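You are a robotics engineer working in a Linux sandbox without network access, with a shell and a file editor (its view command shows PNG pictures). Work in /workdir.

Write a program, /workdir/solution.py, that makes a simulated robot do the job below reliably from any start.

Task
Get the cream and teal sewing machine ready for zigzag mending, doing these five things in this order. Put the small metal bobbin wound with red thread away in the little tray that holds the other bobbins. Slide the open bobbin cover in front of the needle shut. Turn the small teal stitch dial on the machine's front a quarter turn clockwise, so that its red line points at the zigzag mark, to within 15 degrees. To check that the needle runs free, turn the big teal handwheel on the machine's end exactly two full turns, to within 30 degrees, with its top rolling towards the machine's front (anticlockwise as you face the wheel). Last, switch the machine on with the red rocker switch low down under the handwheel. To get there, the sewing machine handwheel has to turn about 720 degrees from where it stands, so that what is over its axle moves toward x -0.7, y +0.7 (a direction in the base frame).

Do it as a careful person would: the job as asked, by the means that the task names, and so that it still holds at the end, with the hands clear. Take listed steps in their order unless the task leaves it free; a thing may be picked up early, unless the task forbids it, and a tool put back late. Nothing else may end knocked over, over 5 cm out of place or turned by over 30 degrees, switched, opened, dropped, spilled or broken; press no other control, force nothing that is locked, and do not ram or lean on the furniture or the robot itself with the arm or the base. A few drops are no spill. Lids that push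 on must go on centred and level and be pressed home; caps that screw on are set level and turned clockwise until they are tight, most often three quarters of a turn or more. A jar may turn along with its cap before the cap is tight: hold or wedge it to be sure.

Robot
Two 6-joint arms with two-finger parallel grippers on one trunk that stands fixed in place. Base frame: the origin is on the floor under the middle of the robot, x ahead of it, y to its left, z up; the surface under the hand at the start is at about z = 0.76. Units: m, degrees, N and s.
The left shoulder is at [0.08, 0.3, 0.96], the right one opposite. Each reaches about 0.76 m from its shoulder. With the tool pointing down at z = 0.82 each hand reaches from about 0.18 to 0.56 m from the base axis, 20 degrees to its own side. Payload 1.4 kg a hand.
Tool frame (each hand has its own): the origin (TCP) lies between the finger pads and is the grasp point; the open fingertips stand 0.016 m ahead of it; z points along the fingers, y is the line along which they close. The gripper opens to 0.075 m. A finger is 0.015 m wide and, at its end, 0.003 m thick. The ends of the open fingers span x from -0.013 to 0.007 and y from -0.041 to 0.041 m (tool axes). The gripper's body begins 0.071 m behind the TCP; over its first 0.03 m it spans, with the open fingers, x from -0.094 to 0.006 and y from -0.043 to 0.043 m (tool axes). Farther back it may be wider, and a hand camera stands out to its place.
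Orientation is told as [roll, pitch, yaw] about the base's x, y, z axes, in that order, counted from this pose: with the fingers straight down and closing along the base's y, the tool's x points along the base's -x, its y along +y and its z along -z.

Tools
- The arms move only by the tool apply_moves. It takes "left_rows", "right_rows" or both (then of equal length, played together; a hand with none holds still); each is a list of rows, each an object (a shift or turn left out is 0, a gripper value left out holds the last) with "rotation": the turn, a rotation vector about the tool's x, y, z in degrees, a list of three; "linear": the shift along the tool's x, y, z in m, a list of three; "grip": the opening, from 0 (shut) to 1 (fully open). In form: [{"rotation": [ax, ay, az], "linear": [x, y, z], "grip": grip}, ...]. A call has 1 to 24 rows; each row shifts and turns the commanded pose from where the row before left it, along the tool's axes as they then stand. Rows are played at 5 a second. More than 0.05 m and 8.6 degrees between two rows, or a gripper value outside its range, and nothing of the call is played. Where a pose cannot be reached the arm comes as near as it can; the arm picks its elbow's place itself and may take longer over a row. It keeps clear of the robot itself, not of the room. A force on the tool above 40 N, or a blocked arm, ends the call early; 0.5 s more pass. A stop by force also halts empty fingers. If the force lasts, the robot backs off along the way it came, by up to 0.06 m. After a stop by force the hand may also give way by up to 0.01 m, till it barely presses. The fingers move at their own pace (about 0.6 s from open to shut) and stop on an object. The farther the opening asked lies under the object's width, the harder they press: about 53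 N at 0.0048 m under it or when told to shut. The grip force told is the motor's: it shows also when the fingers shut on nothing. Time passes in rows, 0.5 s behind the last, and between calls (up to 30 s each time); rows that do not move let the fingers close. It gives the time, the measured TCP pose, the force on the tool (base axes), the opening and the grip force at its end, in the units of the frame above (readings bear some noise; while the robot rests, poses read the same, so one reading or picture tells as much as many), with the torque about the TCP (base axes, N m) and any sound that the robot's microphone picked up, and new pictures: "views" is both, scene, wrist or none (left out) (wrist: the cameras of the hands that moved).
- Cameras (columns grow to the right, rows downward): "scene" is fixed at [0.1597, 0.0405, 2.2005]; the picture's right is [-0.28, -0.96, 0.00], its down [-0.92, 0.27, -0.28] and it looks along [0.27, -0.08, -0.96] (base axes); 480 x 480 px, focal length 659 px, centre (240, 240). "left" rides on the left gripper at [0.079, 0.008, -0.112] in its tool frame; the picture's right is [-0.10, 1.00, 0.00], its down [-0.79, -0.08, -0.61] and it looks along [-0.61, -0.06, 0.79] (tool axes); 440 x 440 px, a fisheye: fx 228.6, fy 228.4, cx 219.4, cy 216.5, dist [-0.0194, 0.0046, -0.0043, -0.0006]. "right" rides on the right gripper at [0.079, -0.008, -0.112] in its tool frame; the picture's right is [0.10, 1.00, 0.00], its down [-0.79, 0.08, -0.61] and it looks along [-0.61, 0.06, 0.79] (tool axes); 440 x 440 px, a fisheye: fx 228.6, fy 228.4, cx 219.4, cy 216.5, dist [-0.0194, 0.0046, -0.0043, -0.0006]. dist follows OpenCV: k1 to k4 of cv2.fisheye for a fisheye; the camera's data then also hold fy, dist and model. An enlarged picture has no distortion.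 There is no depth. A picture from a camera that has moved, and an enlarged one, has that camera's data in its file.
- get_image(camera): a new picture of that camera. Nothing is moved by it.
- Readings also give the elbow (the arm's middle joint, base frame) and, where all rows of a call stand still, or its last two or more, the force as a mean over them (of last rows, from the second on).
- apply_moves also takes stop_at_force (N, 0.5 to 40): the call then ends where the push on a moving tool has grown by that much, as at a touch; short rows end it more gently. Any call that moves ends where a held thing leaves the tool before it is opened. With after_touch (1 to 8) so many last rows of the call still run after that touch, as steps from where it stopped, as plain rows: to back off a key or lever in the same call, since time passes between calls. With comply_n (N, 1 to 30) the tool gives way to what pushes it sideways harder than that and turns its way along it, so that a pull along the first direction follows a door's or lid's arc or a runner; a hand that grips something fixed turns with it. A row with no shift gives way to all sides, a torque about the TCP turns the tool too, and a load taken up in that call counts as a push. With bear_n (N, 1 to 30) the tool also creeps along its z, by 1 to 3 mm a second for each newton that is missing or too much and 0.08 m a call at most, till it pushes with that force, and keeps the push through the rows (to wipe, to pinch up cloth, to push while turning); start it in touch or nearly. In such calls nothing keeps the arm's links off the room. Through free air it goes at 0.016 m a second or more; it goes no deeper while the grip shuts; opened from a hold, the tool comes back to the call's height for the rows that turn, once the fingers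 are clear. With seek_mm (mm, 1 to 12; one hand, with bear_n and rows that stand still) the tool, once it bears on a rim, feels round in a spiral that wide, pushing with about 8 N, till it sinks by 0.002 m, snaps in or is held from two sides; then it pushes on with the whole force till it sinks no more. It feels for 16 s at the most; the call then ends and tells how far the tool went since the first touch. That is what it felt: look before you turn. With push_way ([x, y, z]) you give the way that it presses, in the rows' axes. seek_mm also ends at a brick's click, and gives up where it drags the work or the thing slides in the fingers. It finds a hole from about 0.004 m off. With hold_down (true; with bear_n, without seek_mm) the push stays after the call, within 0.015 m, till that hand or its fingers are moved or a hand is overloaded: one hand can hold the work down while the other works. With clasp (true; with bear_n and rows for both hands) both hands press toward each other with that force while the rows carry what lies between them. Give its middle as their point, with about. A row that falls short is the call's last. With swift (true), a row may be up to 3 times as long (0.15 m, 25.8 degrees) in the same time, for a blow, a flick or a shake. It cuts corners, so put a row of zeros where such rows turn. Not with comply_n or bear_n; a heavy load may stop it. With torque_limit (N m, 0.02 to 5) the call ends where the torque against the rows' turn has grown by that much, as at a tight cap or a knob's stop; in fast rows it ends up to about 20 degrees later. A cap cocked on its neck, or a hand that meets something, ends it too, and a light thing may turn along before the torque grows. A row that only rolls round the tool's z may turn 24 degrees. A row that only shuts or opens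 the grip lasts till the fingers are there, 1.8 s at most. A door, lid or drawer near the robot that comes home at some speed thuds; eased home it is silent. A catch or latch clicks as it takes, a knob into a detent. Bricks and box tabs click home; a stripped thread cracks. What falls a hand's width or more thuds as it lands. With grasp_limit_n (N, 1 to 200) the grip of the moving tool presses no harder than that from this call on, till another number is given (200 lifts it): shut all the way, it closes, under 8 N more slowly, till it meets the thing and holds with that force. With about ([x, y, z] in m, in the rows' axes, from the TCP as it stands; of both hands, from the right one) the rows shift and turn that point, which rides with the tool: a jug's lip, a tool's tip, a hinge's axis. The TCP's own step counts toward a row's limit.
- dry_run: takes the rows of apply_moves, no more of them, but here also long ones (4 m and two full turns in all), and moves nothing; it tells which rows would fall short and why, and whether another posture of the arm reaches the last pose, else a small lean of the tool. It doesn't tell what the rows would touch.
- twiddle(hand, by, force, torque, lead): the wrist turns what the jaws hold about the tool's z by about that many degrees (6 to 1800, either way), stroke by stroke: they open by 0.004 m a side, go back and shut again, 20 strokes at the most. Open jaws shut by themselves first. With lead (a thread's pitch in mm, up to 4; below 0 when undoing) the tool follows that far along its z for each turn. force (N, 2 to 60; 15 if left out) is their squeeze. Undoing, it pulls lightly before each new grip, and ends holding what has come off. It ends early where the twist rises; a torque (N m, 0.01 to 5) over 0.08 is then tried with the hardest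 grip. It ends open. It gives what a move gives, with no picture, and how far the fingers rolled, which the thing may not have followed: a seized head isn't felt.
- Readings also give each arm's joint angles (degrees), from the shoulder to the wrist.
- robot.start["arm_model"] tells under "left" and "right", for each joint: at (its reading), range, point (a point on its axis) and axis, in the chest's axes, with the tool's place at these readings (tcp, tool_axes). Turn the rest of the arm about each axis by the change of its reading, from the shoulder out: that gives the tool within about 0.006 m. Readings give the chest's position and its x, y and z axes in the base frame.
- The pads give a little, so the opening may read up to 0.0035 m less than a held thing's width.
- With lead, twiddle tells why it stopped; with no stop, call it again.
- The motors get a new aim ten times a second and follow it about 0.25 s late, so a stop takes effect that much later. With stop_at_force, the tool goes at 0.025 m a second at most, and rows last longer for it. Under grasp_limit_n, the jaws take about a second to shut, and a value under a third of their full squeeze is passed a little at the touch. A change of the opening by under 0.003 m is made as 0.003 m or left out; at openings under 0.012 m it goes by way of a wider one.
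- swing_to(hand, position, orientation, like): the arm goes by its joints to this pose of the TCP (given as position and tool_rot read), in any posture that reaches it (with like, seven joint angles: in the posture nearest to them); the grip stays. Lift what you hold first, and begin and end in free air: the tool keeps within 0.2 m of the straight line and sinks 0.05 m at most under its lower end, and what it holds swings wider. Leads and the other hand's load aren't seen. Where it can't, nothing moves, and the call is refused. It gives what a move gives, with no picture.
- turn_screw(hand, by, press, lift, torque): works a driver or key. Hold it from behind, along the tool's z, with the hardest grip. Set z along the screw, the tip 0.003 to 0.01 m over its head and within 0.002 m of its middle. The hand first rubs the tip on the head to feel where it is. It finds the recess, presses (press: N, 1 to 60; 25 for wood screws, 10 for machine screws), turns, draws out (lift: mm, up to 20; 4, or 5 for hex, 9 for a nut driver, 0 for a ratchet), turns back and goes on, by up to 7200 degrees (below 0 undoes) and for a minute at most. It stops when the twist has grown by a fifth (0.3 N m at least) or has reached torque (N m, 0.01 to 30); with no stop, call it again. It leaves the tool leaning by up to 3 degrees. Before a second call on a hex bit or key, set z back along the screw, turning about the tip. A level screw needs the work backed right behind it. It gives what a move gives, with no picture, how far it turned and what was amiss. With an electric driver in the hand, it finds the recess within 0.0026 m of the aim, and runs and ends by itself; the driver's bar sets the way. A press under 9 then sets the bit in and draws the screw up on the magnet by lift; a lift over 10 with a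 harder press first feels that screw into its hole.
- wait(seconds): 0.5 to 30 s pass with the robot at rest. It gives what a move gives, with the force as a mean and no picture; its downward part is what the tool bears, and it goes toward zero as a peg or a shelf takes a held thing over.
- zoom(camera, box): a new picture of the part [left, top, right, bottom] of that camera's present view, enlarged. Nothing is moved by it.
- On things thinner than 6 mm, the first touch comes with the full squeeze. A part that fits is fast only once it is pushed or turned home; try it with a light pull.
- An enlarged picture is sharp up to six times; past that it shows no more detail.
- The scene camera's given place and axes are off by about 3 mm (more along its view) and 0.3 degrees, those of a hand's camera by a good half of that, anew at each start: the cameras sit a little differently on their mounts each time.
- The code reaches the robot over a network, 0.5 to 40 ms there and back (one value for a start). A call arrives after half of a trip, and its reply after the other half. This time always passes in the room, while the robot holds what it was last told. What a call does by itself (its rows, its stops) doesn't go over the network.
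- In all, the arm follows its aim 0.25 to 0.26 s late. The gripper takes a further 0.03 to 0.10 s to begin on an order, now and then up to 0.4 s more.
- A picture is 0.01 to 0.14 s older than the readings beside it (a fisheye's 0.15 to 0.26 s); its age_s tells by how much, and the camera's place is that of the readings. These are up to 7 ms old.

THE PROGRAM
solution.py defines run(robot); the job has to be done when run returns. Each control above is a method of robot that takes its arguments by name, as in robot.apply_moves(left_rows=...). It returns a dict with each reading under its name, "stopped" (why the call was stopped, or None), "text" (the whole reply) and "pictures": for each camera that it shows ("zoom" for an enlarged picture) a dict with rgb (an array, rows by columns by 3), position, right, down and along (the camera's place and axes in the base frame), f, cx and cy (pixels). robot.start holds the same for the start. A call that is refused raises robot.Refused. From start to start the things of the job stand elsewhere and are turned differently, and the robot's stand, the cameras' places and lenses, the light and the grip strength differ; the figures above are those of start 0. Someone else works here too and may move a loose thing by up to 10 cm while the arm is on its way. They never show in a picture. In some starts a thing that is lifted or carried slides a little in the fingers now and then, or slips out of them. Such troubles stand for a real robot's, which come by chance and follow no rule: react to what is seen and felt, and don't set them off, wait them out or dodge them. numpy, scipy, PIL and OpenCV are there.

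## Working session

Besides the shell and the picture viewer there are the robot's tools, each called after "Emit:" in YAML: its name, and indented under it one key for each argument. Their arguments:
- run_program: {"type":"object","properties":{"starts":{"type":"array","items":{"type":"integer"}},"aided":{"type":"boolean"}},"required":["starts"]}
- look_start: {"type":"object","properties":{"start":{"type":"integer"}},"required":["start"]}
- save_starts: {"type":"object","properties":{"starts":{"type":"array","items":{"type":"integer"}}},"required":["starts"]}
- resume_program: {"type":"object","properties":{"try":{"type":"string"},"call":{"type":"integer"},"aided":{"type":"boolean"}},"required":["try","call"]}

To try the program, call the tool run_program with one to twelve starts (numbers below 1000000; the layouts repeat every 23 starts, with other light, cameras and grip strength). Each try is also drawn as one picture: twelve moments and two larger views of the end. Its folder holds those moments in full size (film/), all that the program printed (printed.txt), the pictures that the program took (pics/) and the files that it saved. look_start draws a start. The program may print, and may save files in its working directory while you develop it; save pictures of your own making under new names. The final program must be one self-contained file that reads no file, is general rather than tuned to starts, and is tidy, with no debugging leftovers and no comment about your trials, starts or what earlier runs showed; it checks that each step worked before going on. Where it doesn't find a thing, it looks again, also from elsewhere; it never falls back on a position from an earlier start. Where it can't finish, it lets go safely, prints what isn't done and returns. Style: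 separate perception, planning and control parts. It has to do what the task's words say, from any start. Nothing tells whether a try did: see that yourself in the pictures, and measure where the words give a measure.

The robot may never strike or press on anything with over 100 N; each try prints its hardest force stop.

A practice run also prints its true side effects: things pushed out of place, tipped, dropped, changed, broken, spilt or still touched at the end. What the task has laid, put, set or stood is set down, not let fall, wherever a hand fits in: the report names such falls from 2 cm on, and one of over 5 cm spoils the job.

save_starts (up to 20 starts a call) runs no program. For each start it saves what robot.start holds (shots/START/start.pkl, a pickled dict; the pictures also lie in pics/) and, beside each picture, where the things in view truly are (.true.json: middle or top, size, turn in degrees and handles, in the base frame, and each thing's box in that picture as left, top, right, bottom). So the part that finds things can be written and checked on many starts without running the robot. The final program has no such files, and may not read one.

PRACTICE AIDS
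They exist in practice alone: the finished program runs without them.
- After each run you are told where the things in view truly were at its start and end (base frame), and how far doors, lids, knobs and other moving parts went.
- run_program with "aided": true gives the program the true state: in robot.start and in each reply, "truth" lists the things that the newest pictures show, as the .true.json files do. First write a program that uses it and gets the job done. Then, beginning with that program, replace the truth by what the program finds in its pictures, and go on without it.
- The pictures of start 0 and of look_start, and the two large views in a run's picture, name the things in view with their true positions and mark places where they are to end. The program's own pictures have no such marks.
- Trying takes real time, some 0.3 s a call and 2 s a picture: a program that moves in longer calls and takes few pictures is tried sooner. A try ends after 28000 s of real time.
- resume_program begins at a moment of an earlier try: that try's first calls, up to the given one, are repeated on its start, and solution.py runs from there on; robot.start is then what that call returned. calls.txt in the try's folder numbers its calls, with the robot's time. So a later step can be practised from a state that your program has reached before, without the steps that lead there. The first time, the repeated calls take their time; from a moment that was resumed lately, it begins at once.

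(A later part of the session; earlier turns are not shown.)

```bash
cd /workdir && cat src/c_perception.py
```

```text
# --------------------------------------------------------------------------------------
# Perception
# --------------------------------------------------------------------------------------

def colour_gains(data):
    """Gains that take out a camera's colour cast, from a picture that shows the wooden desk."""
    rgb = cv2.GaussianBlur(np.asarray(data["rgb"], np.float32), (0, 0), 1.5)
    wood = rgb[(np.abs(tint(rgb) + 0.14) < 0.11) & (blueness(rgb) < -0.14)]
    if len(wood) < 2000:
        return np.ones(3)
    return WOOD / np.median(wood / (wood[:, 1:2] + 1e-6), axis=0)


class Picture:
    """A picture with its lens. `mount` is the camera's pose on whatever carries it."""

    def __init__(self, data, gains=1.0, carrier=None, grain=1.0):
        self.grain = grain
        self.rgb = (np.asarray(data["rgb"]) * gains).astype(np.float32)
        self.size = self.rgb.shape[0]
        axes = np.array([data["right"], data["down"], data["along"]]).T
        pose = Pose(data["position"], Rotation.from_matrix(axes).as_matrix())
        self.mount = pose if carrier is None else carrier.inverse @ pose
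        self.focal = vec(data["f"], data.get("fy", data["f"]))
        self.centre = vec(data["cx"], data["cy"])
        self.dist = data["dist"] if data.get("model") == "fisheye" else None
        self.free = np.zeros((self.size, self.size), np.uint8)
        self.free[3:-3, 3:-3] = 1
        if self.dist is not None:
            rows, columns = np.indices(self.free.shape)
            self.free[np.hypot(columns - self.centre[0], rows - self.centre[1])
                      > 1.01 * self.focal[0]] = 0

    def _bend(self, angle):
        return angle * (1 + sum(k * angle ** (2 * i + 2) for i, k in enumerate(self.dist)))

    def project(self, points):
        """Pixels of points given in the camera's axes."""
        if self.dist is None:
            return self.centre + self.focal * points[..., :2] / np.maximum(points[..., 2:], 1e-3)
        radius = np.linalg.norm(points[..., :2], axis=-1, keepdims=True) + 1e-12
        angle = np.minimum(np.arctan2(radius, points[..., 2:]), 1.5)
        return self.centre + self.focal * points[..., :2] / radius * self._bend(angle)

    def ray(self, pixel):
        plane = (pixel - self.centre) / self.focal
        if self.dist is None:
            return unit([*plane, 1])
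        angles = np.linspace(0, 1.4, 200)
        angle = np.interp(norm(plane), self._bend(angles), angles)
        return vec(*(plane / (norm(plane) + 1e-12) * math.sin(angle)), math.cos(angle))

    def sample(self, pixels, image=None):
        grid = (np.clip(pixels, -9, self.size + 9) - 0.5).astype(np.float32)
        return cv2.remap(self.rgb if image is None else image, grid[..., 0], grid[..., 1],
                         cv2.INTER_LINEAR, borderMode=cv2.BORDER_REPLICATE)

    def shows(self, pixels):
        index = np.clip(pixels, 0, self.size - 1).astype(int)
        return self.free[index[..., 1], index[..., 0]] > 0

    def hide_hand(self, gap):
        """Marks the pixels that the camera's own hand covers."""
        covered = np.zeros_like(self.free)
        share = np.linspace(0, 1, 6)[:, None, None, None]
        for hull in hand_hulls(gap):
            points = (hull[:, None] * share + hull[None] * (1 - share)).reshape(-1, 3)
            points = self.mount.inverse(points)
            pixels = np.clip(self.project(points[points[:, 2] > 0.005]), -3000, 3000)
            cv2.fillConvexPoly(covered, cv2.convexHull(pixels.astype(np.int32)), 1)
        self.free[cv2.dilate(covered, np.ones((5, 5), np.uint8)) > 0] = 0

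    def colours_at(self, carrier, points):
        """Colours of a 2-D array of points, and which of them are in view."""
        pixels = self.project((carrier @ self.mount).inverse(points))
        return self.sample(pixels), self.shows(pixels)

    def box_round(self, carrier, point, half):
        """A square of the picture round a point, for enlarging."""
        pixel = self.project((carrier @ self.mount).inverse(point))
        left, top = (np.clip(pixel, half, self.size - half) - half).astype(int).tolist()
        return [left, top, left + 2 * half, top + 2 * half]


def level_grid(low, high, z, step):
    """Points on a level plane, indexed by x and y."""
    x, y = np.meshgrid(*(np.arange(a, b, step) for a, b in zip(low, high)), indexing="ij")
    return np.dstack([x, y, np.full_like(x, z)])


def outline(points, picture, spacing, most=48):
    """Samples on the outline of a convex shape: their places, pixels and outward normals."""
    towards = unit(points.mean(axis=0))
    depth = points @ towards
    if depth.min() < 0.01 or towards[2] < 0.2:
        return None
    across = unit(np.cross(towards, Y if abs(towards[1]) < 0.9 else X))
    plane = np.c_[points @ across, points @ np.cross(towards, across)] / depth[:, None]
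    start = points[cv2.convexHull((plane * 1000).astype(np.float32), returnPoints=False)[:, 0]]
    side = np.roll(start, -1, axis=0) - start
    corners = picture.project(start)
    lengths = np.linalg.norm(np.roll(corners, -1, axis=0) - corners, axis=1)
    run = np.r_[0, np.cumsum(lengths)]
    count = int(min(most, run[-1] / spacing))
    if count < 6:
        return None
    at = (np.arange(count) + 0.5) * run[-1] / count
    k = np.searchsorted(run, at) - 1
    places = start[k] + side[k] * ((at - run[k]) / lengths[k])[:, None]
    pixels = picture.project(places)
    tangents = picture.project(places + 0.01 * side[k]) - pixels
    normals = tangents[:, ::-1] * (1, -1) / (np.linalg.norm(tangents, axis=1)[:, None] + 1e-12)
    return places, pixels, normals * np.sign(np.sum((pixels - corners.mean(axis=0)) * normals))


def blocked(points, eye, boxes):
    """Which points a box hides from the eye."""
    hidden = np.zeros(len(points), bool)
    way = eye - points
    way[np.abs(way) < 1e-9] = 1e-9
    for low, high in boxes:
        a, b = (low - points) / way, (high - points) / way
        enter, leave = np.minimum(a, b).max(axis=1), np.maximum(a, b).min(axis=1)
        hidden |= np.maximum(enter, 0) < np.minimum(leave, 1)
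    return hidden


def edge_strength(part, inner, outer):
    """How well cue values on both sides of an edge match the part, about 0 to 1."""
    return (inner - outer) / part.contrast * ((inner > part.inside[0]) & (inner < part.inside[1]))


def find_edges(picture, part, pixels, normals, reach):
    """Offsets along the normals to the part's edge, and where one was found."""
    step, blur, width = picture.grain / 2, 2, 6
    half = int(reach / step) + width + 1
    offsets = np.arange(-half, half + 1) * step
    lines = pixels[:, None] + normals[:, None] * offsets[:, None]
    beside = (normals[:, ::-1] * (1, -1))[:, None]
    colours = sum(picture.sample(lines + beside * k) for k in (-1, 0, 1)) / 3
    sums = np.c_[np.zeros(len(pixels)), np.cumsum(part.cue(colours), axis=1)]
    k = np.arange(width, 2 * half - width + 1)
    strength = edge_strength(part, (sums[:, k - blur + 1] - sums[:, k - width]) / (width - blur + 1),
                             (sums[:, k + width + 1] - sums[:, k + blur]) / (width - blur + 1))
    merit = np.minimum(strength, 1) + 0.15 * np.clip(strength, 0, 3)
    best = np.argmax(merit - 0.3 * (offsets[k] / reach) ** 2, axis=1)
    rows = np.arange(len(pixels))
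    window = colours[rows[:, None], k[best][:, None] + np.arange(-width, width + 1)]
    inner, outer = window[:, :2].mean(axis=1), window[:, -2:].mean(axis=1)
    span = (inner - outer)[:, None]
    share = np.sum((window - outer[:, None]) * span, axis=-1) / (np.sum(span ** 2, axis=-1) + 1e-6)
    fine = (np.clip(share, 0, 1).sum(axis=1) - width - 0.5) * step
    return offsets[k[best]] + fine, strength[rows, best] > 0.45


@dataclass
class Match:
    """Outline points of a part, in its thing's frame, and where a picture shows them."""
    picture: Picture
    thing: Thing
    part: Part
    points: np.ndarray
    pixels: np.ndarray
    normals: np.ndarray
    weights: np.ndarray
    sought: int = 0


class Fit:
    """Moves a camera's carrier and some things, within their slack, until outlines match."""

    def __init__(self, pictures, carrier, things, spacing=3.0):
        self.pictures, self.carrier, self.things, self.spacing = pictures, carrier, things, spacing
        self.bodies = [carrier] + things
        slack = np.concatenate([body.slack for body in self.bodies]).astype(float)
        self.spread = np.diag(slack)[:, slack > 0]
        self.state = np.zeros(self.spread.shape[1])
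        self.covariance = np.eye(len(self.state))
        self.matches = []

    def poses(self, state=None):
        twists = (self.spread @ (self.state if state is None else state)).reshape(-1, 6)
        return {body: body.pose.nudged(twist) if twist.any() else body.pose
                for body, twist in zip(self.bodies, twists)}

    def pose(self, body):
        return self.poses()[body]

    def _outlines(self, picture):
        poses = self.poses()
        camera = poses[self.carrier] @ picture.mount
        for thing in self.things:
            to_camera = camera.inverse @ poses[thing]
            for part in thing.parts:
                found = outline(to_camera(part.points), picture, self.spacing)
                if found is None:
                    continue
                places, pixels, normals = found
                points = to_camera.inverse(places)
                seen = picture.shows(pixels) & (box_distance(points, *part.zone) < 0)
                for other in self.things:
                    if other.blockers:
                        eye = poses[other].inverse @ camera
                        seen &= ~blocked(eye(places), eye.p, other.blockers)
                if seen.sum() >= 5:
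                    blur = picture.focal[0] * 0.0003 / np.linalg.norm(places[seen], axis=1)
                    yield Match(picture, thing, part, points[seen], pixels[seen],
                                normals[seen], 1 / np.hypot(0.3, blur), int(seen.sum()))

    def _landmarks(self, reach):
        """Matches that slide whole landmark outlines over the first picture."""
        picture, groups = self.pictures[0], []
        shifts = np.mgrid[-reach:reach + 1, -reach:reach + 1].reshape(2, -1).T
        for m in self._outlines(picture):
            if not m.part.landmark:
                continue
            cue = cv2.GaussianBlur(m.part.cue(picture.rgb), (0, 0), 0.8)
            moved = m.pixels + shifts[:, None]
            strength = edge_strength(m.part, picture.sample(moved - 2.5 * m.normals, cue),
                                     picture.sample(moved + 2.5 * m.normals, cue))
            score = np.clip(strength, -1, 1).mean(axis=1)
            best = np.argmax(score - 0.05 * np.sum(shifts ** 2, axis=1) / reach ** 2)
            if score[best] > 0.3:
                count = len(m.pixels)
                groups.append([replace(m, pixels=moved[best], normals=np.tile(axis, (count, 1)),
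                                       weights=np.full(count, 0.5 / math.sqrt(count)))
                               for axis in np.eye(2)])
        return groups

    def _measure(self, reach):
        self.matches = []
        for picture in self.pictures:
            scale = picture.focal[0] / self.pictures[0].focal[0]
            for m in self._outlines(picture):
                offset, found = find_edges(picture, m.part, m.pixels, m.normals, reach * scale)
                pixels = m.pixels + m.normals * offset[:, None]
                self.matches.append(replace(
                    m, points=m.points[found], pixels=pixels[found], normals=m.normals[found],
                    weights=m.weights[found] / max(1.0, reach / 2)))

    def _misses(self, state):
        poses, misses = self.poses(state), [np.zeros(0)]
        for m in self.matches:
            to_camera = (poses[self.carrier] @ m.picture.mount).inverse @ poses[m.thing]
            gap = m.picture.project(to_camera(m.points)) - m.pixels
            misses.append(np.sum(gap * m.normals, axis=1) * m.weights)
        return misses

    def _solve(self):
        identity = np.eye(len(self.state))
        for tolerance in (6.0, 3.0, 1.5)[:3 * len(identity)]:
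            miss = np.concatenate(self._misses(self.state))
            slope = np.array([np.concatenate(self._misses(self.state + 1e-3 * e)) - miss
                              for e in identity]) / 1e-3
            trust = 1 / (1 + (miss / tolerance) ** 2)
            self.covariance = np.linalg.inv((slope * trust) @ slope.T + identity)
            self.state = self.state - self.covariance @ (slope @ (trust * miss) + self.state)

    def refine(self, reaches=(5, 3, 2)):
        for reach in reaches:
            self._measure(reach)
            self._solve()
        return self

    def search(self, reach):
        """Fits from afar, led by no landmark, by each and by all, and keeps the best outcome."""
        first, outcomes, leads = self.state, [], self._landmarks(reach)
        for lead in [[], *leads, sum(leads, [])]:
            self.state, self.matches = first, lead
            self._solve()
            self.matches = sum(self._landmarks(8), lead)
            self._solve()
            self.refine((5, 3))
            outcomes.append((self.merit(), self.state))
        self.state = max(outcomes, key=lambda outcome: outcome[0])[1]
        return self.refine((3, 2))

    def merit(self):
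        miss = np.concatenate(self._misses(self.state))
        return float(np.sum(np.exp(-miss ** 2 / 4)) - 0.5 * self.state @ self.state)

    def support(self, *names):
        """How many outline points of the named parts, or of all, match, and what share that is."""
        counts = [(np.sum(np.abs(miss) < 2.5), m.sought)
                  for m, miss in zip(self.matches, self._misses(self.state)[1:])
                  if m.part.name in names or not names]
        matched, sought = np.sum([(0, 0)] + counts, axis=0)
        return int(matched), matched / max(sought, 1)

    def sees(self, *names, count=12, share=0.45):
        matched, matched_share = self.support(*names)
        return matched >= count and matched_share >= share


def mount_error(picture, gap):
    """How the hand camera truly sits against its data, from where it sees the fingertips."""
    view = copy.copy(picture)
    view.mount = Pose()
    camera = Thing([], picture.mount, (0.0015,) * 3 + (0.15,) * 3)
    fit = Fit([view], camera, [make_fingers(gap)], spacing=1.5).refine((7, 5, 3, 2))
    return fit.pose(camera) @ picture.mount.inverse if fit.sees("finger", share=0.7) else Pose()


def guess_machine(picture):
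    """The machine's rough pose in the base frame, from the teal head and ring on its top."""
    step = 0.006
    grid = level_grid((0.0, -0.9), (1.3, 0.9), 1.055, step)
    colours, seen = picture.colours_at(Pose(), grid)
    teal = ((tint(colours) > 0.1) & seen).astype(np.float32)
    cream = ((np.abs(tint(colours) + 0.04) < 0.07) & (colours.min(axis=-1) > 70) & seen)
    layers = [cv2.GaussianBlur(layer.astype(np.float32), (0, 0), 1.0) for layer in (teal, cream)]
    probes = [(0, x, y, 1) for x in (-0.035, 0.035) for y in (0.32, 0.355)]
    probes += [(0, 0.0147, 0.119, 4)]
    probes += [(1, x, y, 0.5) for x in (-0.03, 0.03) for y in (0.04, 0.07, 0.17, 0.23, 0.285)]
    best = (-1.0, None)
    for yaw in range(-180, 180, 3):
        score = 0
        for layer, x, y, weight in probes:
            dx, dy, _ = rot(Z * yaw) @ (x, y - 0.2, 0) / step
            score += weight * cv2.warpAffine(layers[layer], np.float32([[1, 0, -dy], [0, 1, -dx]]),
                                             teal.shape[::-1])
        peak = np.unravel_index(np.argmax(score), score.shape)
        if score[peak] > best[0]:
            best = (score[peak], flat_pose(*grid[peak][:2], yaw) @ Pose(-0.2 * Y))
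    return best[1]


def locate_machine(pictures, guess):
    """The machine's pose in the base frame, or None if the pictures don't bear it out."""
    machine = replace(make_machine(), pose=guess, slack=(0.02, 0.02, 0, 0, 0, 4))
    fit = Fit(pictures, Thing([], slack=(0, 0, 0.004, 0, 0, 0)), [machine]).search(10)
    good = fit.sees("head", "ring", count=20) and fit.sees("wheel", "dial", "slider", count=20)
    return fit.pose(machine) if good else None


def guess_trays(picture, carrier):
    """Likely poses of the tray on the desk in front of the machine, the best first."""
    step = 0.003
    grid = level_grid((-0.6, -0.35), (-0.04, 0.85), TRAY_RIM - 0.003, step)
    colours, seen = picture.colours_at(carrier, grid)
    bluish = np.clip((tint(colours) + 0.07) / 0.07, 0, 1) * (colours.min(axis=-1) > 45)
    bluish = np.where(seen, bluish * (tint(colours) < 0.18), 0.3).astype(np.float32)
    patch = level_grid((-0.105, -0.105), (0.106, 0.106), 0, step)
    guesses = []
    for yaw in range(-90, 90, 6):
        beyond = np.max(np.abs(patch @ rot(Z * yaw))[..., :2] - TRAY_HALF, axis=-1)
        inner, outer = (beyond < 0) & (beyond > -0.012), (beyond > 0.003) & (beyond < 0.015)
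        kernel = (inner / inner.sum() + (beyond < 0) / np.sum(beyond < 0)) / 2 - outer / outer.sum()
        score = cv2.filter2D(bluish, -1, kernel.astype(np.float32))
        peak = np.unravel_index(np.argmax(score), score.shape)
        guesses.append((score[peak], flat_pose(*grid[peak][:2], yaw)))
    distinct = []
    for score, pose in sorted(guesses, key=lambda guess: -guess[0]):
        if score > 0.3 and all(norm(pose.p - other.p) > 0.04 for other in distinct):
            distinct.append(pose)
    return distinct[:3]


def locate_tray(pictures, carrier):
    """The tray's pose, or None."""
    for guess in guess_trays(pictures[0], carrier):
        tray = make_tray(guess, 0.01)
        fit = Fit(pictures, Thing([], carrier, (0, 0, 0.006, 0, 0, 0)), [tray]).refine((6, 4, 3, 2))
        if fit.sees("tray", count=24, share=0.6):
            return fit.pose(tray)
    return None


def free_spot(picture, carrier, tray):
    """The place in the tray's frame that is farthest from any edge in it, and how far."""
    step = 0.0005
    grid = level_grid(-TRAY_INNER_HALF, TRAY_INNER_HALF, TRAY_FLOOR + BOBBIN_HEIGHT / 2, step)
    colours, seen = picture.colours_at(carrier, tray(grid))
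    image = cv2.GaussianBlur(np.log(colours + 10), (0, 0), 1.5)
    slope = np.hypot(*np.gradient(image, axis=(0, 1))).max(axis=-1)
    plain = np.pad(seen & (slope < 0.025), 1).astype(np.uint8)
    room = cv2.distanceTransform(plain, cv2.DIST_L2, 5)[1:-1, 1:-1] * step
    return grid[room > room.max() - 0.001].mean(axis=0) * (1, 1, 0), float(room.max())


def red_spots(picture, carrier, height):
    """Places, at a height, of red patches no larger than the bobbin, with their areas."""
    camera = carrier @ picture.mount
    red = (tint(cv2.GaussianBlur(picture.rgb, (0, 0), 0.7)) < -0.33) & (picture.free > 0)
    count, _, stats, middles = cv2.connectedComponentsWithStats(red.astype(np.uint8))
    for k in range(1, count):
        ray = camera.R @ picture.ray(middles[k] + 0.5)
        if ray[2] > -0.15:
            continue
        distance = (height - camera.p[2]) / ray[2]
        scale = distance / picture.focal[0]
        if stats[k, 4] * scale ** 2 > 6e-6 and max(stats[k, 2:4]) * scale < 0.034:
            yield camera.p + distance * ray, stats[k, 4] * scale ** 2


def locate_bobbin(pictures, carrier, near, within):
    """The foot of the red bobbin, if it stands upright within a distance of a place."""
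    rise = Z * BOBBIN_HEIGHT / 2
    eye, near, best = (carrier @ pictures[0].mount).p, near + rise, (0.0, None)
    for spot, _ in itertools.chain(*(red_spots(view, carrier, near[2]) for view in pictures)):
        away = (spot - eye) * (1, 1, 0)
        as_side = spot + unit(away) * 0.8 * BOBBIN_RADIUS
        as_hole = spot - away * BOBBIN_HEIGHT / 2 / (eye[2] - near[2])
        for guess in (as_side, as_hole) if norm(spot - near) < within else ():
            bobbin = replace(make_bobbin(Pose(guess)), slack=(0.004, 0.004, 0.0015, 0, 0, 0))
            fit = Fit(pictures, Thing([], carrier), [bobbin], spacing=2.0).refine((4, 3, 2))
            if fit.sees("flange", "thread", "hole", count=20, share=0.3) and fit.merit() > best[0]:
                best = (fit.merit(), fit.pose(bobbin).p - rise)
    return best[1]


def locate_toppled_bobbin(picture, carrier, near, within):
    """The desk under a red patch as large as the thread of a bobbin on its side, or None."""
    spots = [spot for spot, area in red_spots(picture, carrier, DESK + 1.3 * BOBBIN_RADIUS)
             if 6e-5 < area < 3e-4 and norm(spot - near) < within]
    return vec(*min(spots, key=lambda spot: norm(spot - near))[:2], DESK) if spots else None


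def display_lit(picture, carrier):
    """Whether the display shows a figure, or None if it is hidden."""
    y, z = np.meshgrid(*np.linspace(DISPLAY[0] + 0.002, DISPLAY[1] - 0.002, 60).T[1:])
    colours, seen = picture.colours_at(carrier, np.dstack([np.full_like(y, DISPLAY[0][0]), y, z]))
    brightness = cv2.GaussianBlur(colours.mean(axis=-1), (0, 0), 0.8)
    ground = cv2.morphologyEx(brightness, cv2.MORPH_CLOSE, np.ones((1, 11), np.uint8))
    ink = 1 - brightness[:, 6:-6] / ground[:, 6:-6]
    debug('display', np.percentile(ink, [90, 95, 98]), seen.mean())
    return bool(np.percentile(ink, 95) > 0.07) if seen.all() else None


def mark_angle(picture, carrier, knob):
    """How far a knob's mark is turned from the top, or None if it is hidden."""
    angles = np.arange(360)
    spokes = np.array([rot(knob.axis * angle) @ Z for angle in angles])
    points = knob.face + np.linspace(*knob.mark_radii, 6)[:, None, None] * spokes
    colours, seen = picture.colours_at(carrier, points)
    cue = tint(colours)
    teal = np.median(cue[seen]) if seen.mean() > 0.4 else 0
    if teal < TEAL[0]:
        return None
    pale = np.median(np.where(seen & (colours.max(axis=-1) > 60), 1 - cue / teal, 0), axis=0)
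    peak = np.argmax(pale)
    offsets = wrap(angles - peak)
    marked = pale > 0.5 * pale[peak]
    if pale[peak] < 0.45 or np.any(marked & (np.abs(offsets) > 30)):
        return None
    return float(wrap(peak + np.average(offsets[marked], weights=pale[marked])))
```

```bash
cd /workdir && cat src/d_planning.py
```

```text
# --------------------------------------------------------------------------------------
# Planning
# --------------------------------------------------------------------------------------

JOINT_LOW = vec(-148, -88, 16, -88, 2, -118)
JOINT_HIGH = vec(173, 118, 175, 88, 178, 118)
LEVEL_TOOL = np.array([Z * -1, Y, X]).T
TIP = vec(0, 0, 0.016)
FULL_GAP = 0.075
STAND_OFF = 0.04
CAMERA, SIGHT_LINE = vec(0.079, 0, -0.112), unit((-0.31, 0, 0.95))
CAMERA_BALL = (0.088, 0, -0.125, 0.022)

OBSTACLES = {
    **MACHINE_BOXES,
    "desk": ((-0.47, -0.9, 0.0), (0.3, 1.0, DESK)),
    "small things": ((-0.47, -0.05, DESK), (-0.09, 0.7, DESK + 0.017)),
    "wall": ((0.17, -1.0, 0.0), (0.6, 1.2, 2.0)),
    "spools": ((-0.29, -0.3, DESK), (-0.21, -0.05, 0.814)),
    "pin cushion": ((-0.21, -0.3, DESK), (-0.02, -0.16, 0.803)),
    "clothes": ((-0.025, -0.4, DESK), (0.2, -0.088, 0.847)),
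    "far end": ((-0.14, 0.44, DESK), (0.2, 0.7, 0.87)),
}


def aimed(azimuth, dip, roll=0.0):
    """Tool axes with the fingers pointing to an azimuth and dipped below the level."""
    return rot(Z * azimuth) @ rot(Y * dip) @ LEVEL_TOOL @ rot(Z * roll)


def tip_at(point, R):
    """The tool pose that puts the middle of the fingertips at a point."""
    return Pose(point - R @ TIP, R)


def line(start, end, step=0.01, turn=3.0):
    """Poses on the straight way from one pose to another, without the first."""
    twist = start.twist_to(end)
    count = max(1, math.ceil(max(norm(twist[:3]) / step, norm(twist[3:]) / turn)))
    return [start.nudged(twist * k / count) for k in range(1, count + 1)]


def joint_line(start, end, step=4.0, least=1):
    count = max(least, math.ceil(np.abs(end - start).max() / step))
    return [start + (end - start) * k / count for k in range(1, count + 1)]


def joint_margin(q):
    """Degrees left to the nearest end of a joint's range."""
    return float(min((q - JOINT_LOW).min(), (JOINT_HIGH - q).min()))


class Chain:
    """The kinematics of one arm in the base frame; `sign` is 1 on the right, -1 on the left."""
    SHOULDER, UPPER, FORE, LINK = 0.02, 0.264, vec(0.245, 0, 0.06), 0.074
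    HAND = vec(0.044, 0, 0.1663)

    def __init__(self, sign):
        self.sign, self.root = sign, vec(0.06, -0.3 * sign, 0.96)

    def links(self, q):
        """The elbow's and both wrist joints' places, and the tool's pose."""
        R = rot(Z * self.sign * q[0])
        place, places = self.root + R @ X * self.SHOULDER, []
        for turn, link in zip(q[1:4] - (90, 0, 0), (X * self.UPPER, self.FORE, X * self.LINK)):
            R = R @ rot(Y * turn)
            place = place + R @ link
            places.append(place)
        R = R @ rot(Z * self.sign * (90 - q[4])) @ rot(X * self.sign * q[5]) @ LEVEL_TOOL
        return places, Pose(place + R @ self.HAND, R)

    def pose(self, q):
        return self.links(q)[1]

    def joints(self, pose):
        """The joint angles, elbow up, that give a pose; beyond the reach, a straight elbow."""
        wrist = pose(-self.HAND) - self.root
        heading = math.degrees(math.atan2(wrist[1], wrist[0]))
        R = rot(Z * -heading) @ pose.R @ LEVEL_TOOL.T
        pitch, yaw = math.atan2(-R[2, 0], R[0, 0]), math.asin(np.clip(R[1, 0], -1, 1))
        roll = math.atan2(-R[1, 2], R[1, 1])
        out = math.hypot(*wrist[:2]) - self.SHOULDER - self.LINK * math.cos(pitch)
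        up = wrist[2] + self.LINK * math.sin(pitch)
        fore = norm(self.FORE)
        cosine = (out ** 2 + up ** 2 - self.UPPER ** 2 - fore ** 2) / (2 * self.UPPER * fore)
        cosine = np.clip(cosine, -1, 1)
        bend = math.acos(cosine)
        rise = math.atan2(up, out) + math.atan2(fore * math.sin(bend), self.UPPER + fore * cosine)
        elbow = bend + math.atan2(self.FORE[2], self.FORE[0])
        rise, elbow, pitch, yaw, roll = np.degrees([rise, elbow, pitch, yaw, roll])
        return vec(self.sign * heading, 90 - rise, elbow, wrap(pitch + rise - elbow),
                   90 - self.sign * yaw, self.sign * roll)

    def jacobian(self, q):
        """The tool's twist for a degree of each joint."""
        here = self.pose(q)
        return np.array([here.twist_to(self.pose(q + 0.01 * e)) for e in np.eye(6)]).T / 0.01


def hand_balls(gap, tips):
    """Balls (x, y, z, radius) that cover the hand, with or without its fingertips."""
    half = gap / 2
    balls = [CAMERA_BALL, (0.045, 0, -0.14, 0.015), (-0.044, 0, -0.125, 0.037)]
    for side in (-1, 1):
        balls += [(x, side * 0.038, z, 0.005) for x in (-0.09, -0.044, 0.002)
                  for z in (-0.07, -0.1)]
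        balls += [(x, side * (half + 0.008), z, 0.008) for x, z in
                  ((-0.084, -0.056), (-0.06, -0.04), (-0.04, -0.025), (0, -0.03), (0, -0.055))]
        if tips:
            balls += [(x, side * (half + 0.001), z, 0.002) for x, z in
                      ((-0.005, 0.014), (0.005, 0.014), (-0.021, 0.0), (0.005, -0.008))]
    return np.array(balls)


class ArmModel:
    """An arm among the obstacles. Its poses are true ones in the machine frame.

    `station` is the machine's pose in the base frame, and `error` the twist from the hand's
    pose as read to its true one.
    """

    def __init__(self, sign):
        self.chain, self.station, self.error = Chain(sign), Pose(), np.zeros(6)

    def true_pose(self, read):
        return (self.station.inverse @ read).nudged(self.error)

    def pose(self, q):
        return self.true_pose(self.chain.pose(q))

    def joints(self, pose):
        return self.chain.joints(self.station @ pose.nudged(-self.error))

    def clearance(self, q, gap=FULL_GAP, tips=True, but=None):
        boxes = np.array([box for name, box in OBSTACLES.items() if name != but])
        (elbow, outer, wrist), tool = self.chain.links(q)
        balls = hand_balls(gap, tips)
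        arm = [elbow + (outer - elbow) * share for share in (0, 0.25, 0.5, 0.75, 1)] + [wrist]
        centres = np.vstack([self.true_pose(tool)(balls[:, :3]), self.station.inverse(arm)])
        distances = box_distance(centres[:, None], boxes[:, 0], boxes[:, 1]).min(axis=1)
        return float(np.min(distances - np.r_[balls[:, 3], [0.04] * len(arm)]))

    def strain(self, poses, space, **hand):
        """What it costs to work near the joints' ends or nearer than `space` to anything."""
        postures = [self.joints(pose) for pose in poses]
        margin = min(map(joint_margin, postures))
        if margin < 4:
            return np.inf
        least = min(self.clearance(q, **hand) for q in postures)
        if least < 0.2 * space:
            return np.inf
        elbow = min(q[2] for q in postures) - JOINT_LOW[2]
        return 60 * (max(0, 1 - margin / 15) ** 2 + max(0, 1 - elbow / 40) ** 2
                     + 2 * max(0, 1 - least / space) ** 2)

    def path(self, start, goal, gap, margin=0.035):
        """Postures from one to another, by a detour if the direct way comes near anything."""
        def detours(q):
            tool = self.pose(q)
            shifts = (0.06 * Z, -0.06 * tool.R @ Z, 0.12 * Z - 0.06 * tool.R @ Z,
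                      0.08 * Z - 0.12 * X, 0.2 * Z - 0.1 * X)
            options = [self.joints(tool.shifted(shift)) for shift in shifts]
            return [[]] + [[option] for option in options if joint_margin(option) > 2]

        def length(stops):
            return np.abs(np.diff(stops, axis=0)).max(axis=1).sum()

        ends = [(self.pose(q)(TIP), self.clearance(q, gap)) for q in (start, goal)]

        def shortfall(q):
            """How far the clearance falls under the margin, or what the ends leave of it."""
            tip = self.pose(q)(TIP)
            needed = min(margin, *(free + 0.25 * norm(tip - end) for end, free in ends))
            return needed - self.clearance(q, gap)

        routes = [[start, *up, *down, goal] for up in detours(start) for down in detours(goal)]
        best = (0.4 * margin, None)
        for stops in sorted(routes, key=length):
            path = sum((joint_line(a, b) for a, b in zip(stops, stops[1:])), [])
            worst = max(map(shortfall, path))
            if worst < 0.004:
                return path
            best = min(best, (worst, path), key=lambda option: option[0])
        return best[1]


def ranked(options, cost):
    """The options of finite cost, the cheapest first."""
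    costs = [cost(option) for option in options]
    return [options[k] for k in np.argsort(costs) if np.isfinite(costs[k])]


def distinct(poses, apart, most=4):
    """The first poses that are turned well apart from each other."""
    kept = []
    for pose in poses:
        if len(kept) < most and all(norm(other.twist_to(pose)[3:]) > apart for other in kept):
            kept.append(pose)
    return kept


def angle_between(a, b):
    return math.degrees(math.acos(np.clip(unit(a) @ unit(b), -1, 1)))


def viewpoints(arm, joints, focus, facing, distance=0.2):
    """Hand poses from which the camera sees a point from about one side, the best first."""
    def cost(pose):
        slant = angle_between(-facing, pose.R @ SIGHT_LINE)
        way = np.abs(arm.joints(pose) - joints).max()
        return np.inf if slant > 55 else slant + 0.1 * way + arm.strain([pose], 0.05)

    turns = itertools.product(range(-60, 91, 15), range(-15, 91, 15), range(-90, 91, 45))
    views = [Pose(focus - R @ (CAMERA + distance * SIGHT_LINE), R)
             for R in itertools.starmap(aimed, turns)]
    return distinct(ranked(views, cost), 28)


def push_approach(pose, way):
    """The poses that lead up to a push: where to look from, and where the run-up begins."""
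    return pose.shifted(0.03 * Z - STAND_OFF * way), pose.shifted(-0.022 * way)


def pushing_poses(arm, point, way, travel, but=None):
    """Hand poses that set the shut fingertips on a point to push it, the best first."""
    def cost(pose):
        slant = angle_between(way, pose.R @ Z)
        if slant > 66:
            return np.inf
        stages = [*push_approach(pose, way), pose, pose.shifted(way * (travel + 0.004))]
        return slant + arm.strain(stages, 0.025, gap=0, tips=False, but=but)

    heading = round(math.degrees(math.atan2(way[1], way[0])))
    turns = itertools.product(range(heading - 65, heading + 66, 5), range(0, 51, 5),
                              range(-105, 106, 15))
    poses = [Pose(point - R @ leading_corner(R, way), R) for R in itertools.starmap(aimed, turns)]
    return distinct(ranked(poses, cost), 15)


def leading_corner(R, way):
    """The point of the fingertips' edge that is foremost along a way, in tool axes."""
    return TIP + X * 0.006 * np.clip(5 * way @ R @ X, -1, 1)


def pinch_at(foot, R):
    """The tool pose that has a small thing between the pads, the fingertips just off its floor."""
    lowest = min((R @ (TIP + X * x))[2] for x in (-0.006, 0.006))
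    return Pose(vec(*(foot - R @ Z * 0.01)[:2], foot[2] + 0.002 - lowest), R)


def pinching_axes(arm, foot, goal, tray, gap):
    """Tool axes for carrying the bobbin upright from its foot to a goal, the best first."""
    tips = [TIP + (x, side * (gap / 2 + 0.004), 0) for x in (-0.01, 0.008) for side in (-1, 1)]

    def cost(pose):
        stages = [pinch_at(place + Z * up, pose.R) for place in (foot, goal) for up in (0, 0.06)]
        beyond = np.abs(tray.inverse(stages[0](tips)))[:, :2] - TRAY_HALF
        cameras = tray.inverse([stage(CAMERA_BALL[:3]) for stage in stages])
        headroom = box_distance(cameras, (*-TRAY_HALF, 0), (*TRAY_HALF, DESK + 0.017)).min()
        cramped = (max(0, 1 - beyond.max(axis=1).min() / 0.008)
                   + 2 * max(0, 1 - (headroom - CAMERA_BALL[3]) / 0.015))
        return (0.5 * angle_between(pose.R @ Z, -Z) + 40 * cramped
                + arm.strain(stages, 0.025, gap=gap, tips=False, but="small things"))

    turns = itertools.product(range(-120, 151, 10), range(40, 91, 5))
    poses = ranked([Pose(R=R) for R in itertools.starmap(aimed, turns)], cost)
    return [pose.R for pose in distinct(poses, 15)]


@dataclass(eq=False)
class KnobGrip:
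    """A pinch across a knob, tilted off its axis, and the angles between which it can turn."""
    knob: Knob
    tilt: float
    first: float = 0.0
    last: float = 0.0

    def pose(self, angle, off=0.0):
        """The hand's pose at an angle, drawn off the knob by some way along its axis."""
        inward, pad = self.knob.inward, vec(-0.002, 0, 0.004)
        R = np.array([-Z, np.cross(Z, inward), inward]).T @ rot(Y * -self.tilt)
        ahead = max(inward @ R @ (TIP + X * x - pad) for x in (-0.006, 0.006))
        centre = self.knob.face + inward * (self.knob.height - 0.005 - ahead - off)
        return self.turned(Pose(centre - R @ pad, R), angle)

    def turned(self, pose, angle):
        return pose.turned_about(self.knob.face, self.knob.axis * angle)


def knob_grips(arm, knob, wanted=100):
    """Ways to pinch a knob with their costs; long strokes, small tilts and ease cost least."""
    options, angles = [], np.arange(-200, 201, 5)
    for tilt in range(-30, 71, 10):
        grip = KnobGrip(knob, tilt)
        costs = [arm.strain([grip.pose(angle), grip.pose(angle, STAND_OFF)], 0.02,
                            tips=False, but=knob.name) for angle in angles]
        for first, last in itertools.combinations(range(len(angles)), 2):
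            span, worst = angles[last] - angles[first], max(costs[first:last + 1])
            if 20 <= span <= wanted and worst < 60:
                options.append((0.3 * abs(tilt) + 0.4 * worst - span,
                                replace(grip, first=angles[first], last=angles[last])))
    best = {}
    for cost, grip in sorted(options, key=lambda option: option[0]):
        best.setdefault(grip.tilt, (cost, grip))
    return list(best.values())
```

```bash
cd /workdir && cat src/e_control.py
```

```text
# --------------------------------------------------------------------------------------
# Control
# --------------------------------------------------------------------------------------

FINGERS_DOWN = np.diag([-1.0, 1.0, -1.0])
JOINT_LAG = vec(0.15, 0.6, 0.45, 0.4, 0.18, 0.28)
JOINT_STIFFNESS = vec(80, 80, 80, 15, 15, 15)
LINK_GIVE = 0.0003
MOST_PUSH = 30.0
LOST = (0.01,) * 3 + (3.5,) * 3


class Trouble(Exception):
    """A step can't go on as planned."""


class NoWay(Trouble):
    """An arm can't get to a pose, and hasn't moved."""


class Rig:
    """The robot and its latest readings."""

    def __init__(self, robot):
        self.robot, self.reading, self.clicks = robot, robot.start, 0
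        self.gains = {name: colour_gains(data) for name, data in robot.start["pictures"].items()}
        self.arms = [Arm(self, "left", -1), Arm(self, "right", 1)]

    def call(self, control, **arguments):
        try:
            return getattr(self.robot, control)(**arguments)
        except self.robot.Refused as refusal:
            raise Trouble(f"the robot refused {control}: {refusal}") from refusal

    def move(self, control, **arguments):
        self.reading = self.call(control, **arguments)
        self.clicks += "click" in str(self.reading.get("heard"))
        return self.reading["stopped"]

    def arms_by(self, point):
        """The arms, the one nearer to a point first."""
        return sorted(self.arms, key=lambda arm: norm(arm.chain.root - arm.model.station(point)))

    def make_way_for(self, arm):
        for other in self.arms:
            if other is not arm:
                other.park()

    def picture(self, camera, carrier=None, box=None):
        if box is None:
            data, grain = self.call("get_image", camera=camera)["pictures"][camera], 1.0
        else:
            data, grain = self.call("zoom", camera=camera, box=box)["pictures"]["zoom"], 1.5
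        return Picture(data, self.gains[camera], carrier, grain)


class Arm:
    """One arm with its hand and camera. Poses are true ones in the machine frame."""

    def __init__(self, rig, name, sign):
        self.rig, self.name, self.model = rig, name, ArmModel(sign)
        self.chain, self.aim = self.model.chain, self.joints
        self.rest = self.chain.joints(Pose((0.3, -0.38 * sign, 1.04), aimed(0, 60)))
        self.sighted, self.view = None, []
        self.lens = Picture(rig.reading["pictures"][name], carrier=self.reported)
        self.mount_error = mount_error(self.lens, self.gap)

    def read(self, what):
        return self.rig.reading[f"{self.name}_{what}"]

    @property
    def reported(self):
        turn = Rotation.from_euler("xyz", self.read("tool_rot"), degrees=True).as_matrix()
        return Pose(self.read("position"), turn @ FINGERS_DOWN)

    @property
    def joints(self):
        return np.delete(np.array(self.read("joint angles"), float), 2)

    @property
    def gap(self):
        return self.read("finger_gap")

    @property
    def pose(self):
        return self.model.true_pose(self.reported)

    @property
    def tip(self):
        return self.pose(TIP)

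    def posture(self, pose, within=0.015):
        """The joint readings at which the hand has this pose."""
        q = np.clip(self.model.joints(pose), JOINT_LOW + 1, JOINT_HIGH - 1)
        if norm(self.model.pose(q).p - pose.p) > within:
            raise NoWay(f"the {self.name} arm doesn't reach that far")
        return q

    def play(self, aims, grip=None, rest=1, **options):
        """Commands joint angles, a row each; tells whether the robot stopped it early."""
        rows, poses = [], [self.chain.pose(q) for q in [self.aim, *aims]]
        for start, end in zip(poses, poses[1:]):
            steps = [start] + line(start, end, 0.045, 8.0)
            for step in (a.inverse @ b for a, b in zip(steps, steps[1:])):
                rows.append({"linear": step.p.tolist(), "rotation": rotvec(step.R).tolist()})
        rows += [{"linear": [0, 0, 0]} for _ in range(rest)]
        if grip is not None:
            rows[0]["grip"] = float(np.clip(grip / FULL_GAP, 0, 1))
        for k in range(0, len(rows), 24):
            if self.rig.move("apply_moves", **{f"{self.name}_rows": rows[k:k + 24]}, **options):
                self.aim = self.joints
                return True
        self.aim = ([self.aim] + list(aims))[-1]
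        return False

    def follow(self, path, **options):
        """Runs through postures, each joint's command leading by what its friction takes."""
        aims, last = [], self.joints
        lead = np.clip(self.aim - last, -JOINT_LAG, JOINT_LAG)
        for q in path:
            lead = np.clip(lead + 5 * (q - last), -JOINT_LAG, JOINT_LAG)
            aims.append(q + lead)
            last = q
        return self.play(aims, **options)

    def trace(self, poses, **options):
        if self.follow([self.posture(pose) for pose in poses], **options):
            raise Trouble(f"the {self.name} hand met something")

    def ease(self, aim):
        """Changes the command slowly enough for the arm not to swing."""
        if self.play(joint_line(self.aim, aim, 0.8, least=3)):
            raise Trouble(f"the {self.name} hand met something")

    def settle(self, pose, tolerance=0.0012, tries=4):
        """Takes up what the joints still lack of a pose."""
        target = self.posture(pose)
        for _ in range(tries):
            if norm(self.tip - pose(TIP)) < tolerance:
                break
            lack, lead = target - self.joints, self.aim - self.joints
            way = np.sign(lack)
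            aim = target + way * np.clip(way * lead, 0.7 * JOINT_LAG, 3 * JOINT_LAG + 1)
            self.ease(np.where(np.abs(lack) > 0.07, aim, self.aim))

    def step_to(self, pose):
        """Shifts each joint's command by what the joint lacks of a pose nearby."""
        self.ease(self.aim + self.posture(pose) - self.joints)

    def creep(self, pose):
        """Moves along a line in short steps, each making up for what the last one lacked."""
        for stage in line(self.pose, pose, 0.012):
            self.step_to(stage)
            debug('  C', ((self.tip - stage(TIP)) * 1e3).round(1), self.joints[2].round())

    def glide(self, pose, step=0.01, tolerance=0.0012, **options):
        """Moves the hand along a straight line through free air."""
        self.trace(line(self.pose, pose, step), **options)
        self.settle(pose, tolerance)

    def travel(self, pose, gap=None):
        """Moves the hand to a pose, round whatever is in the way, and sets the gap as it leaves."""
        path = self.model.path(self.joints, self.posture(pose, 0.04),
                               self.gap if gap is None else gap)
        if path is None:
            raise NoWay(f"no free way for the {self.name} arm")
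        if self.follow(path, grip=gap):
            raise Trouble(f"the {self.name} arm met something")
        slack = 2 * JOINT_LAG + 0.5
        self.aim = np.clip(self.aim, self.joints - slack, self.joints + slack)

    def park(self):
        if np.abs(self.joints - self.rest).max() > 10:
            self.travel(self.model.pose(self.rest))

    def grip(self, gap, **options):
        self.play([], grip=gap, **options)

    def look(self, focus, half=75):
        """Comes to rest, then takes the camera's whole view and an enlarged one round a point."""
        self.rig.move("wait", seconds=0.8)
        boxes = None, self.lens.box_round(self.pose, focus, half)
        self.view = [self.rig.picture(self.name, self.reported, box) for box in boxes]
        for picture in self.view:
            picture.mount = self.mount_error @ picture.mount
            picture.hide_hand(self.gap)
        return self.view

    @property
    def carrier(self):
        """The hand as believed, the less surely the farther it went since it last sighted."""
        way = np.inf if self.sighted is None else np.abs(self.joints - self.sighted).max()
        return Thing([], self.pose, tuple(np.multiply(LOST, min(1.0, 0.2 + way / 80))))

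    def learn(self, fit):
        """Takes the hand's true pose from a fit."""
        read = self.model.station.inverse @ self.reported
        self.model.error = read.twist_to(fit.pose(fit.carrier))
        self.sighted = self.joints

    def sight(self, focus, names=(), things=(), half=75):
        """Looks at the machine and corrects the hand's pose; None if the parts aren't found."""
        fit = Fit(self.look(focus, half), self.carrier, [make_machine(), *things])
        doubt = min(1.0, max(body.slack[0] for body in fit.bodies) / LOST[0])
        fit.search(round(30 * doubt) + 4)
        debug('  V', names, fit.sees(*names), fit.support(), round(doubt, 2), fit.state.round(1))
        if not fit.sees(*names):
            return None
        self.learn(fit)
        return fit

    def tour(self, focus, facing, distance=0.2, gap=None):
        """Yields at one viewpoint after another, leaving out those that it can't get to."""
        for pose in viewpoints(self.model, self.joints, focus, facing, distance):
            with contextlib.suppress(NoWay):
                self.travel(pose, gap)
                yield pose

    def inspect(self, focus, facing, measure, what):
        """Looks from one place after another until a measurement comes of it."""
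        for _ in self.tour(focus, facing):
            result = measure()
            if result is not None:
                return result
        raise Trouble(f"can't make out {what}")

    def find_bearings(self):
        """Makes the first sighting from where much of the machine is in view."""
        if self.sighted is None:
            focus = vec(-0.06, np.clip(self.pose.p[1], 0.06, 0.3), 0.9)
            self.inspect(focus, unit((-1, 0, 0.5)), lambda: self.sight(focus, ["head", "dial"]),
                         "the machine")

    def line_up(self, pose, focus, names, things=()):
        """Settles at a pose by sight, looking again after any larger correction."""
        for _ in range(3):
            fit = self.sight(focus, names, things)
            if fit is None:
                raise Trouble(f"lost sight of the {names[0]}")
            miss = norm(self.tip - pose(TIP))
            self.glide(pose)
            if miss < 0.008:
                return fit
        raise Trouble(f"can't line up with the {names[0]}")

    def press(self, pose, force, lead, pace):
        """Aims the joints past a pose by what it takes for the fingertips to exert a force."""
        q = self.posture(pose.shifted(LINK_GIVE * force))
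        force = self.model.station.R @ force
        jacobian = self.chain.jacobian(q)
        torques = (np.degrees(jacobian[:3].T @ force)
                   + jacobian[3:].T @ np.cross(self.chain.pose(q).R @ TIP, force))
        aim = q + lead + np.degrees(torques / JOINT_STIFFNESS)
        return self.play(joint_line(self.aim, aim, pace), rest=2)

    def run_up(self, pose, way):
        """Nears a pose in steps, so that each joint's lead settles to what its friction takes."""
        self.trace([pose.shifted(way * (way @ (self.tip - pose(TIP)) + 0.003))])
        for along in np.linspace(way @ (self.tip - pose(TIP)), -0.003, 6)[1:]:
            self.step_to(pose.shifted(way * along))
            debug('  R', ((self.tip - pose(TIP)) * 1e3).round(1), (self.aim - self.joints).round(1))

    def slide_in(self, pose, way, depth):
        """Covers the last `depth` to a pose without forcing; tells whether it got there."""
        self.run_up(pose.shifted(-way * depth), way)
        lead = self.aim - self.joints
        stopped = self.play([self.posture(step) + lead for step in line(self.pose, pose, 0.004)])
        debug('  S', ((self.tip - pose(TIP)) * 1e3).round(1))
        return not stopped and way @ (pose(TIP) - self.tip) < 0.007

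    def push(self, pose, way, travel, surplus):
        """Pushes along a way, harder while it sticks, up to a click or `surplus` N at its end."""
        force, limit, clicks = 0.0, MOST_PUSH, self.rig.clicks
        self.run_up(pose, way)
        gone, lead = way @ (self.tip - pose(TIP)), self.aim - self.joints
        for _ in range(60):
            before, step = gone, 0.004 if 0 < gone < travel - 0.01 else 0.002
            stopped = self.press(pose.shifted(way * (gone + step)), way * force, lead, 0.3)
            gone = way @ (self.tip - pose(TIP)) - LINK_GIVE * force
            debug('  N', round(force,1), ((self.tip - pose(TIP)) * 1e3).round(1))
            if stopped or self.rig.clicks > clicks or force >= limit or gone > travel + 0.008:
                break
            if gone > travel - 0.004:
                limit = min(limit, 1.25 * force + surplus)
            stuck = np.clip(1 - (gone - before) / step, -1, 1)
            force = np.clip(force + stuck * (1.2 + 0.15 * force), 0.0, limit)
        self.press(pose.shifted(way * (gone - 0.008)), way * 0.0, 0.0, 1.0)
```

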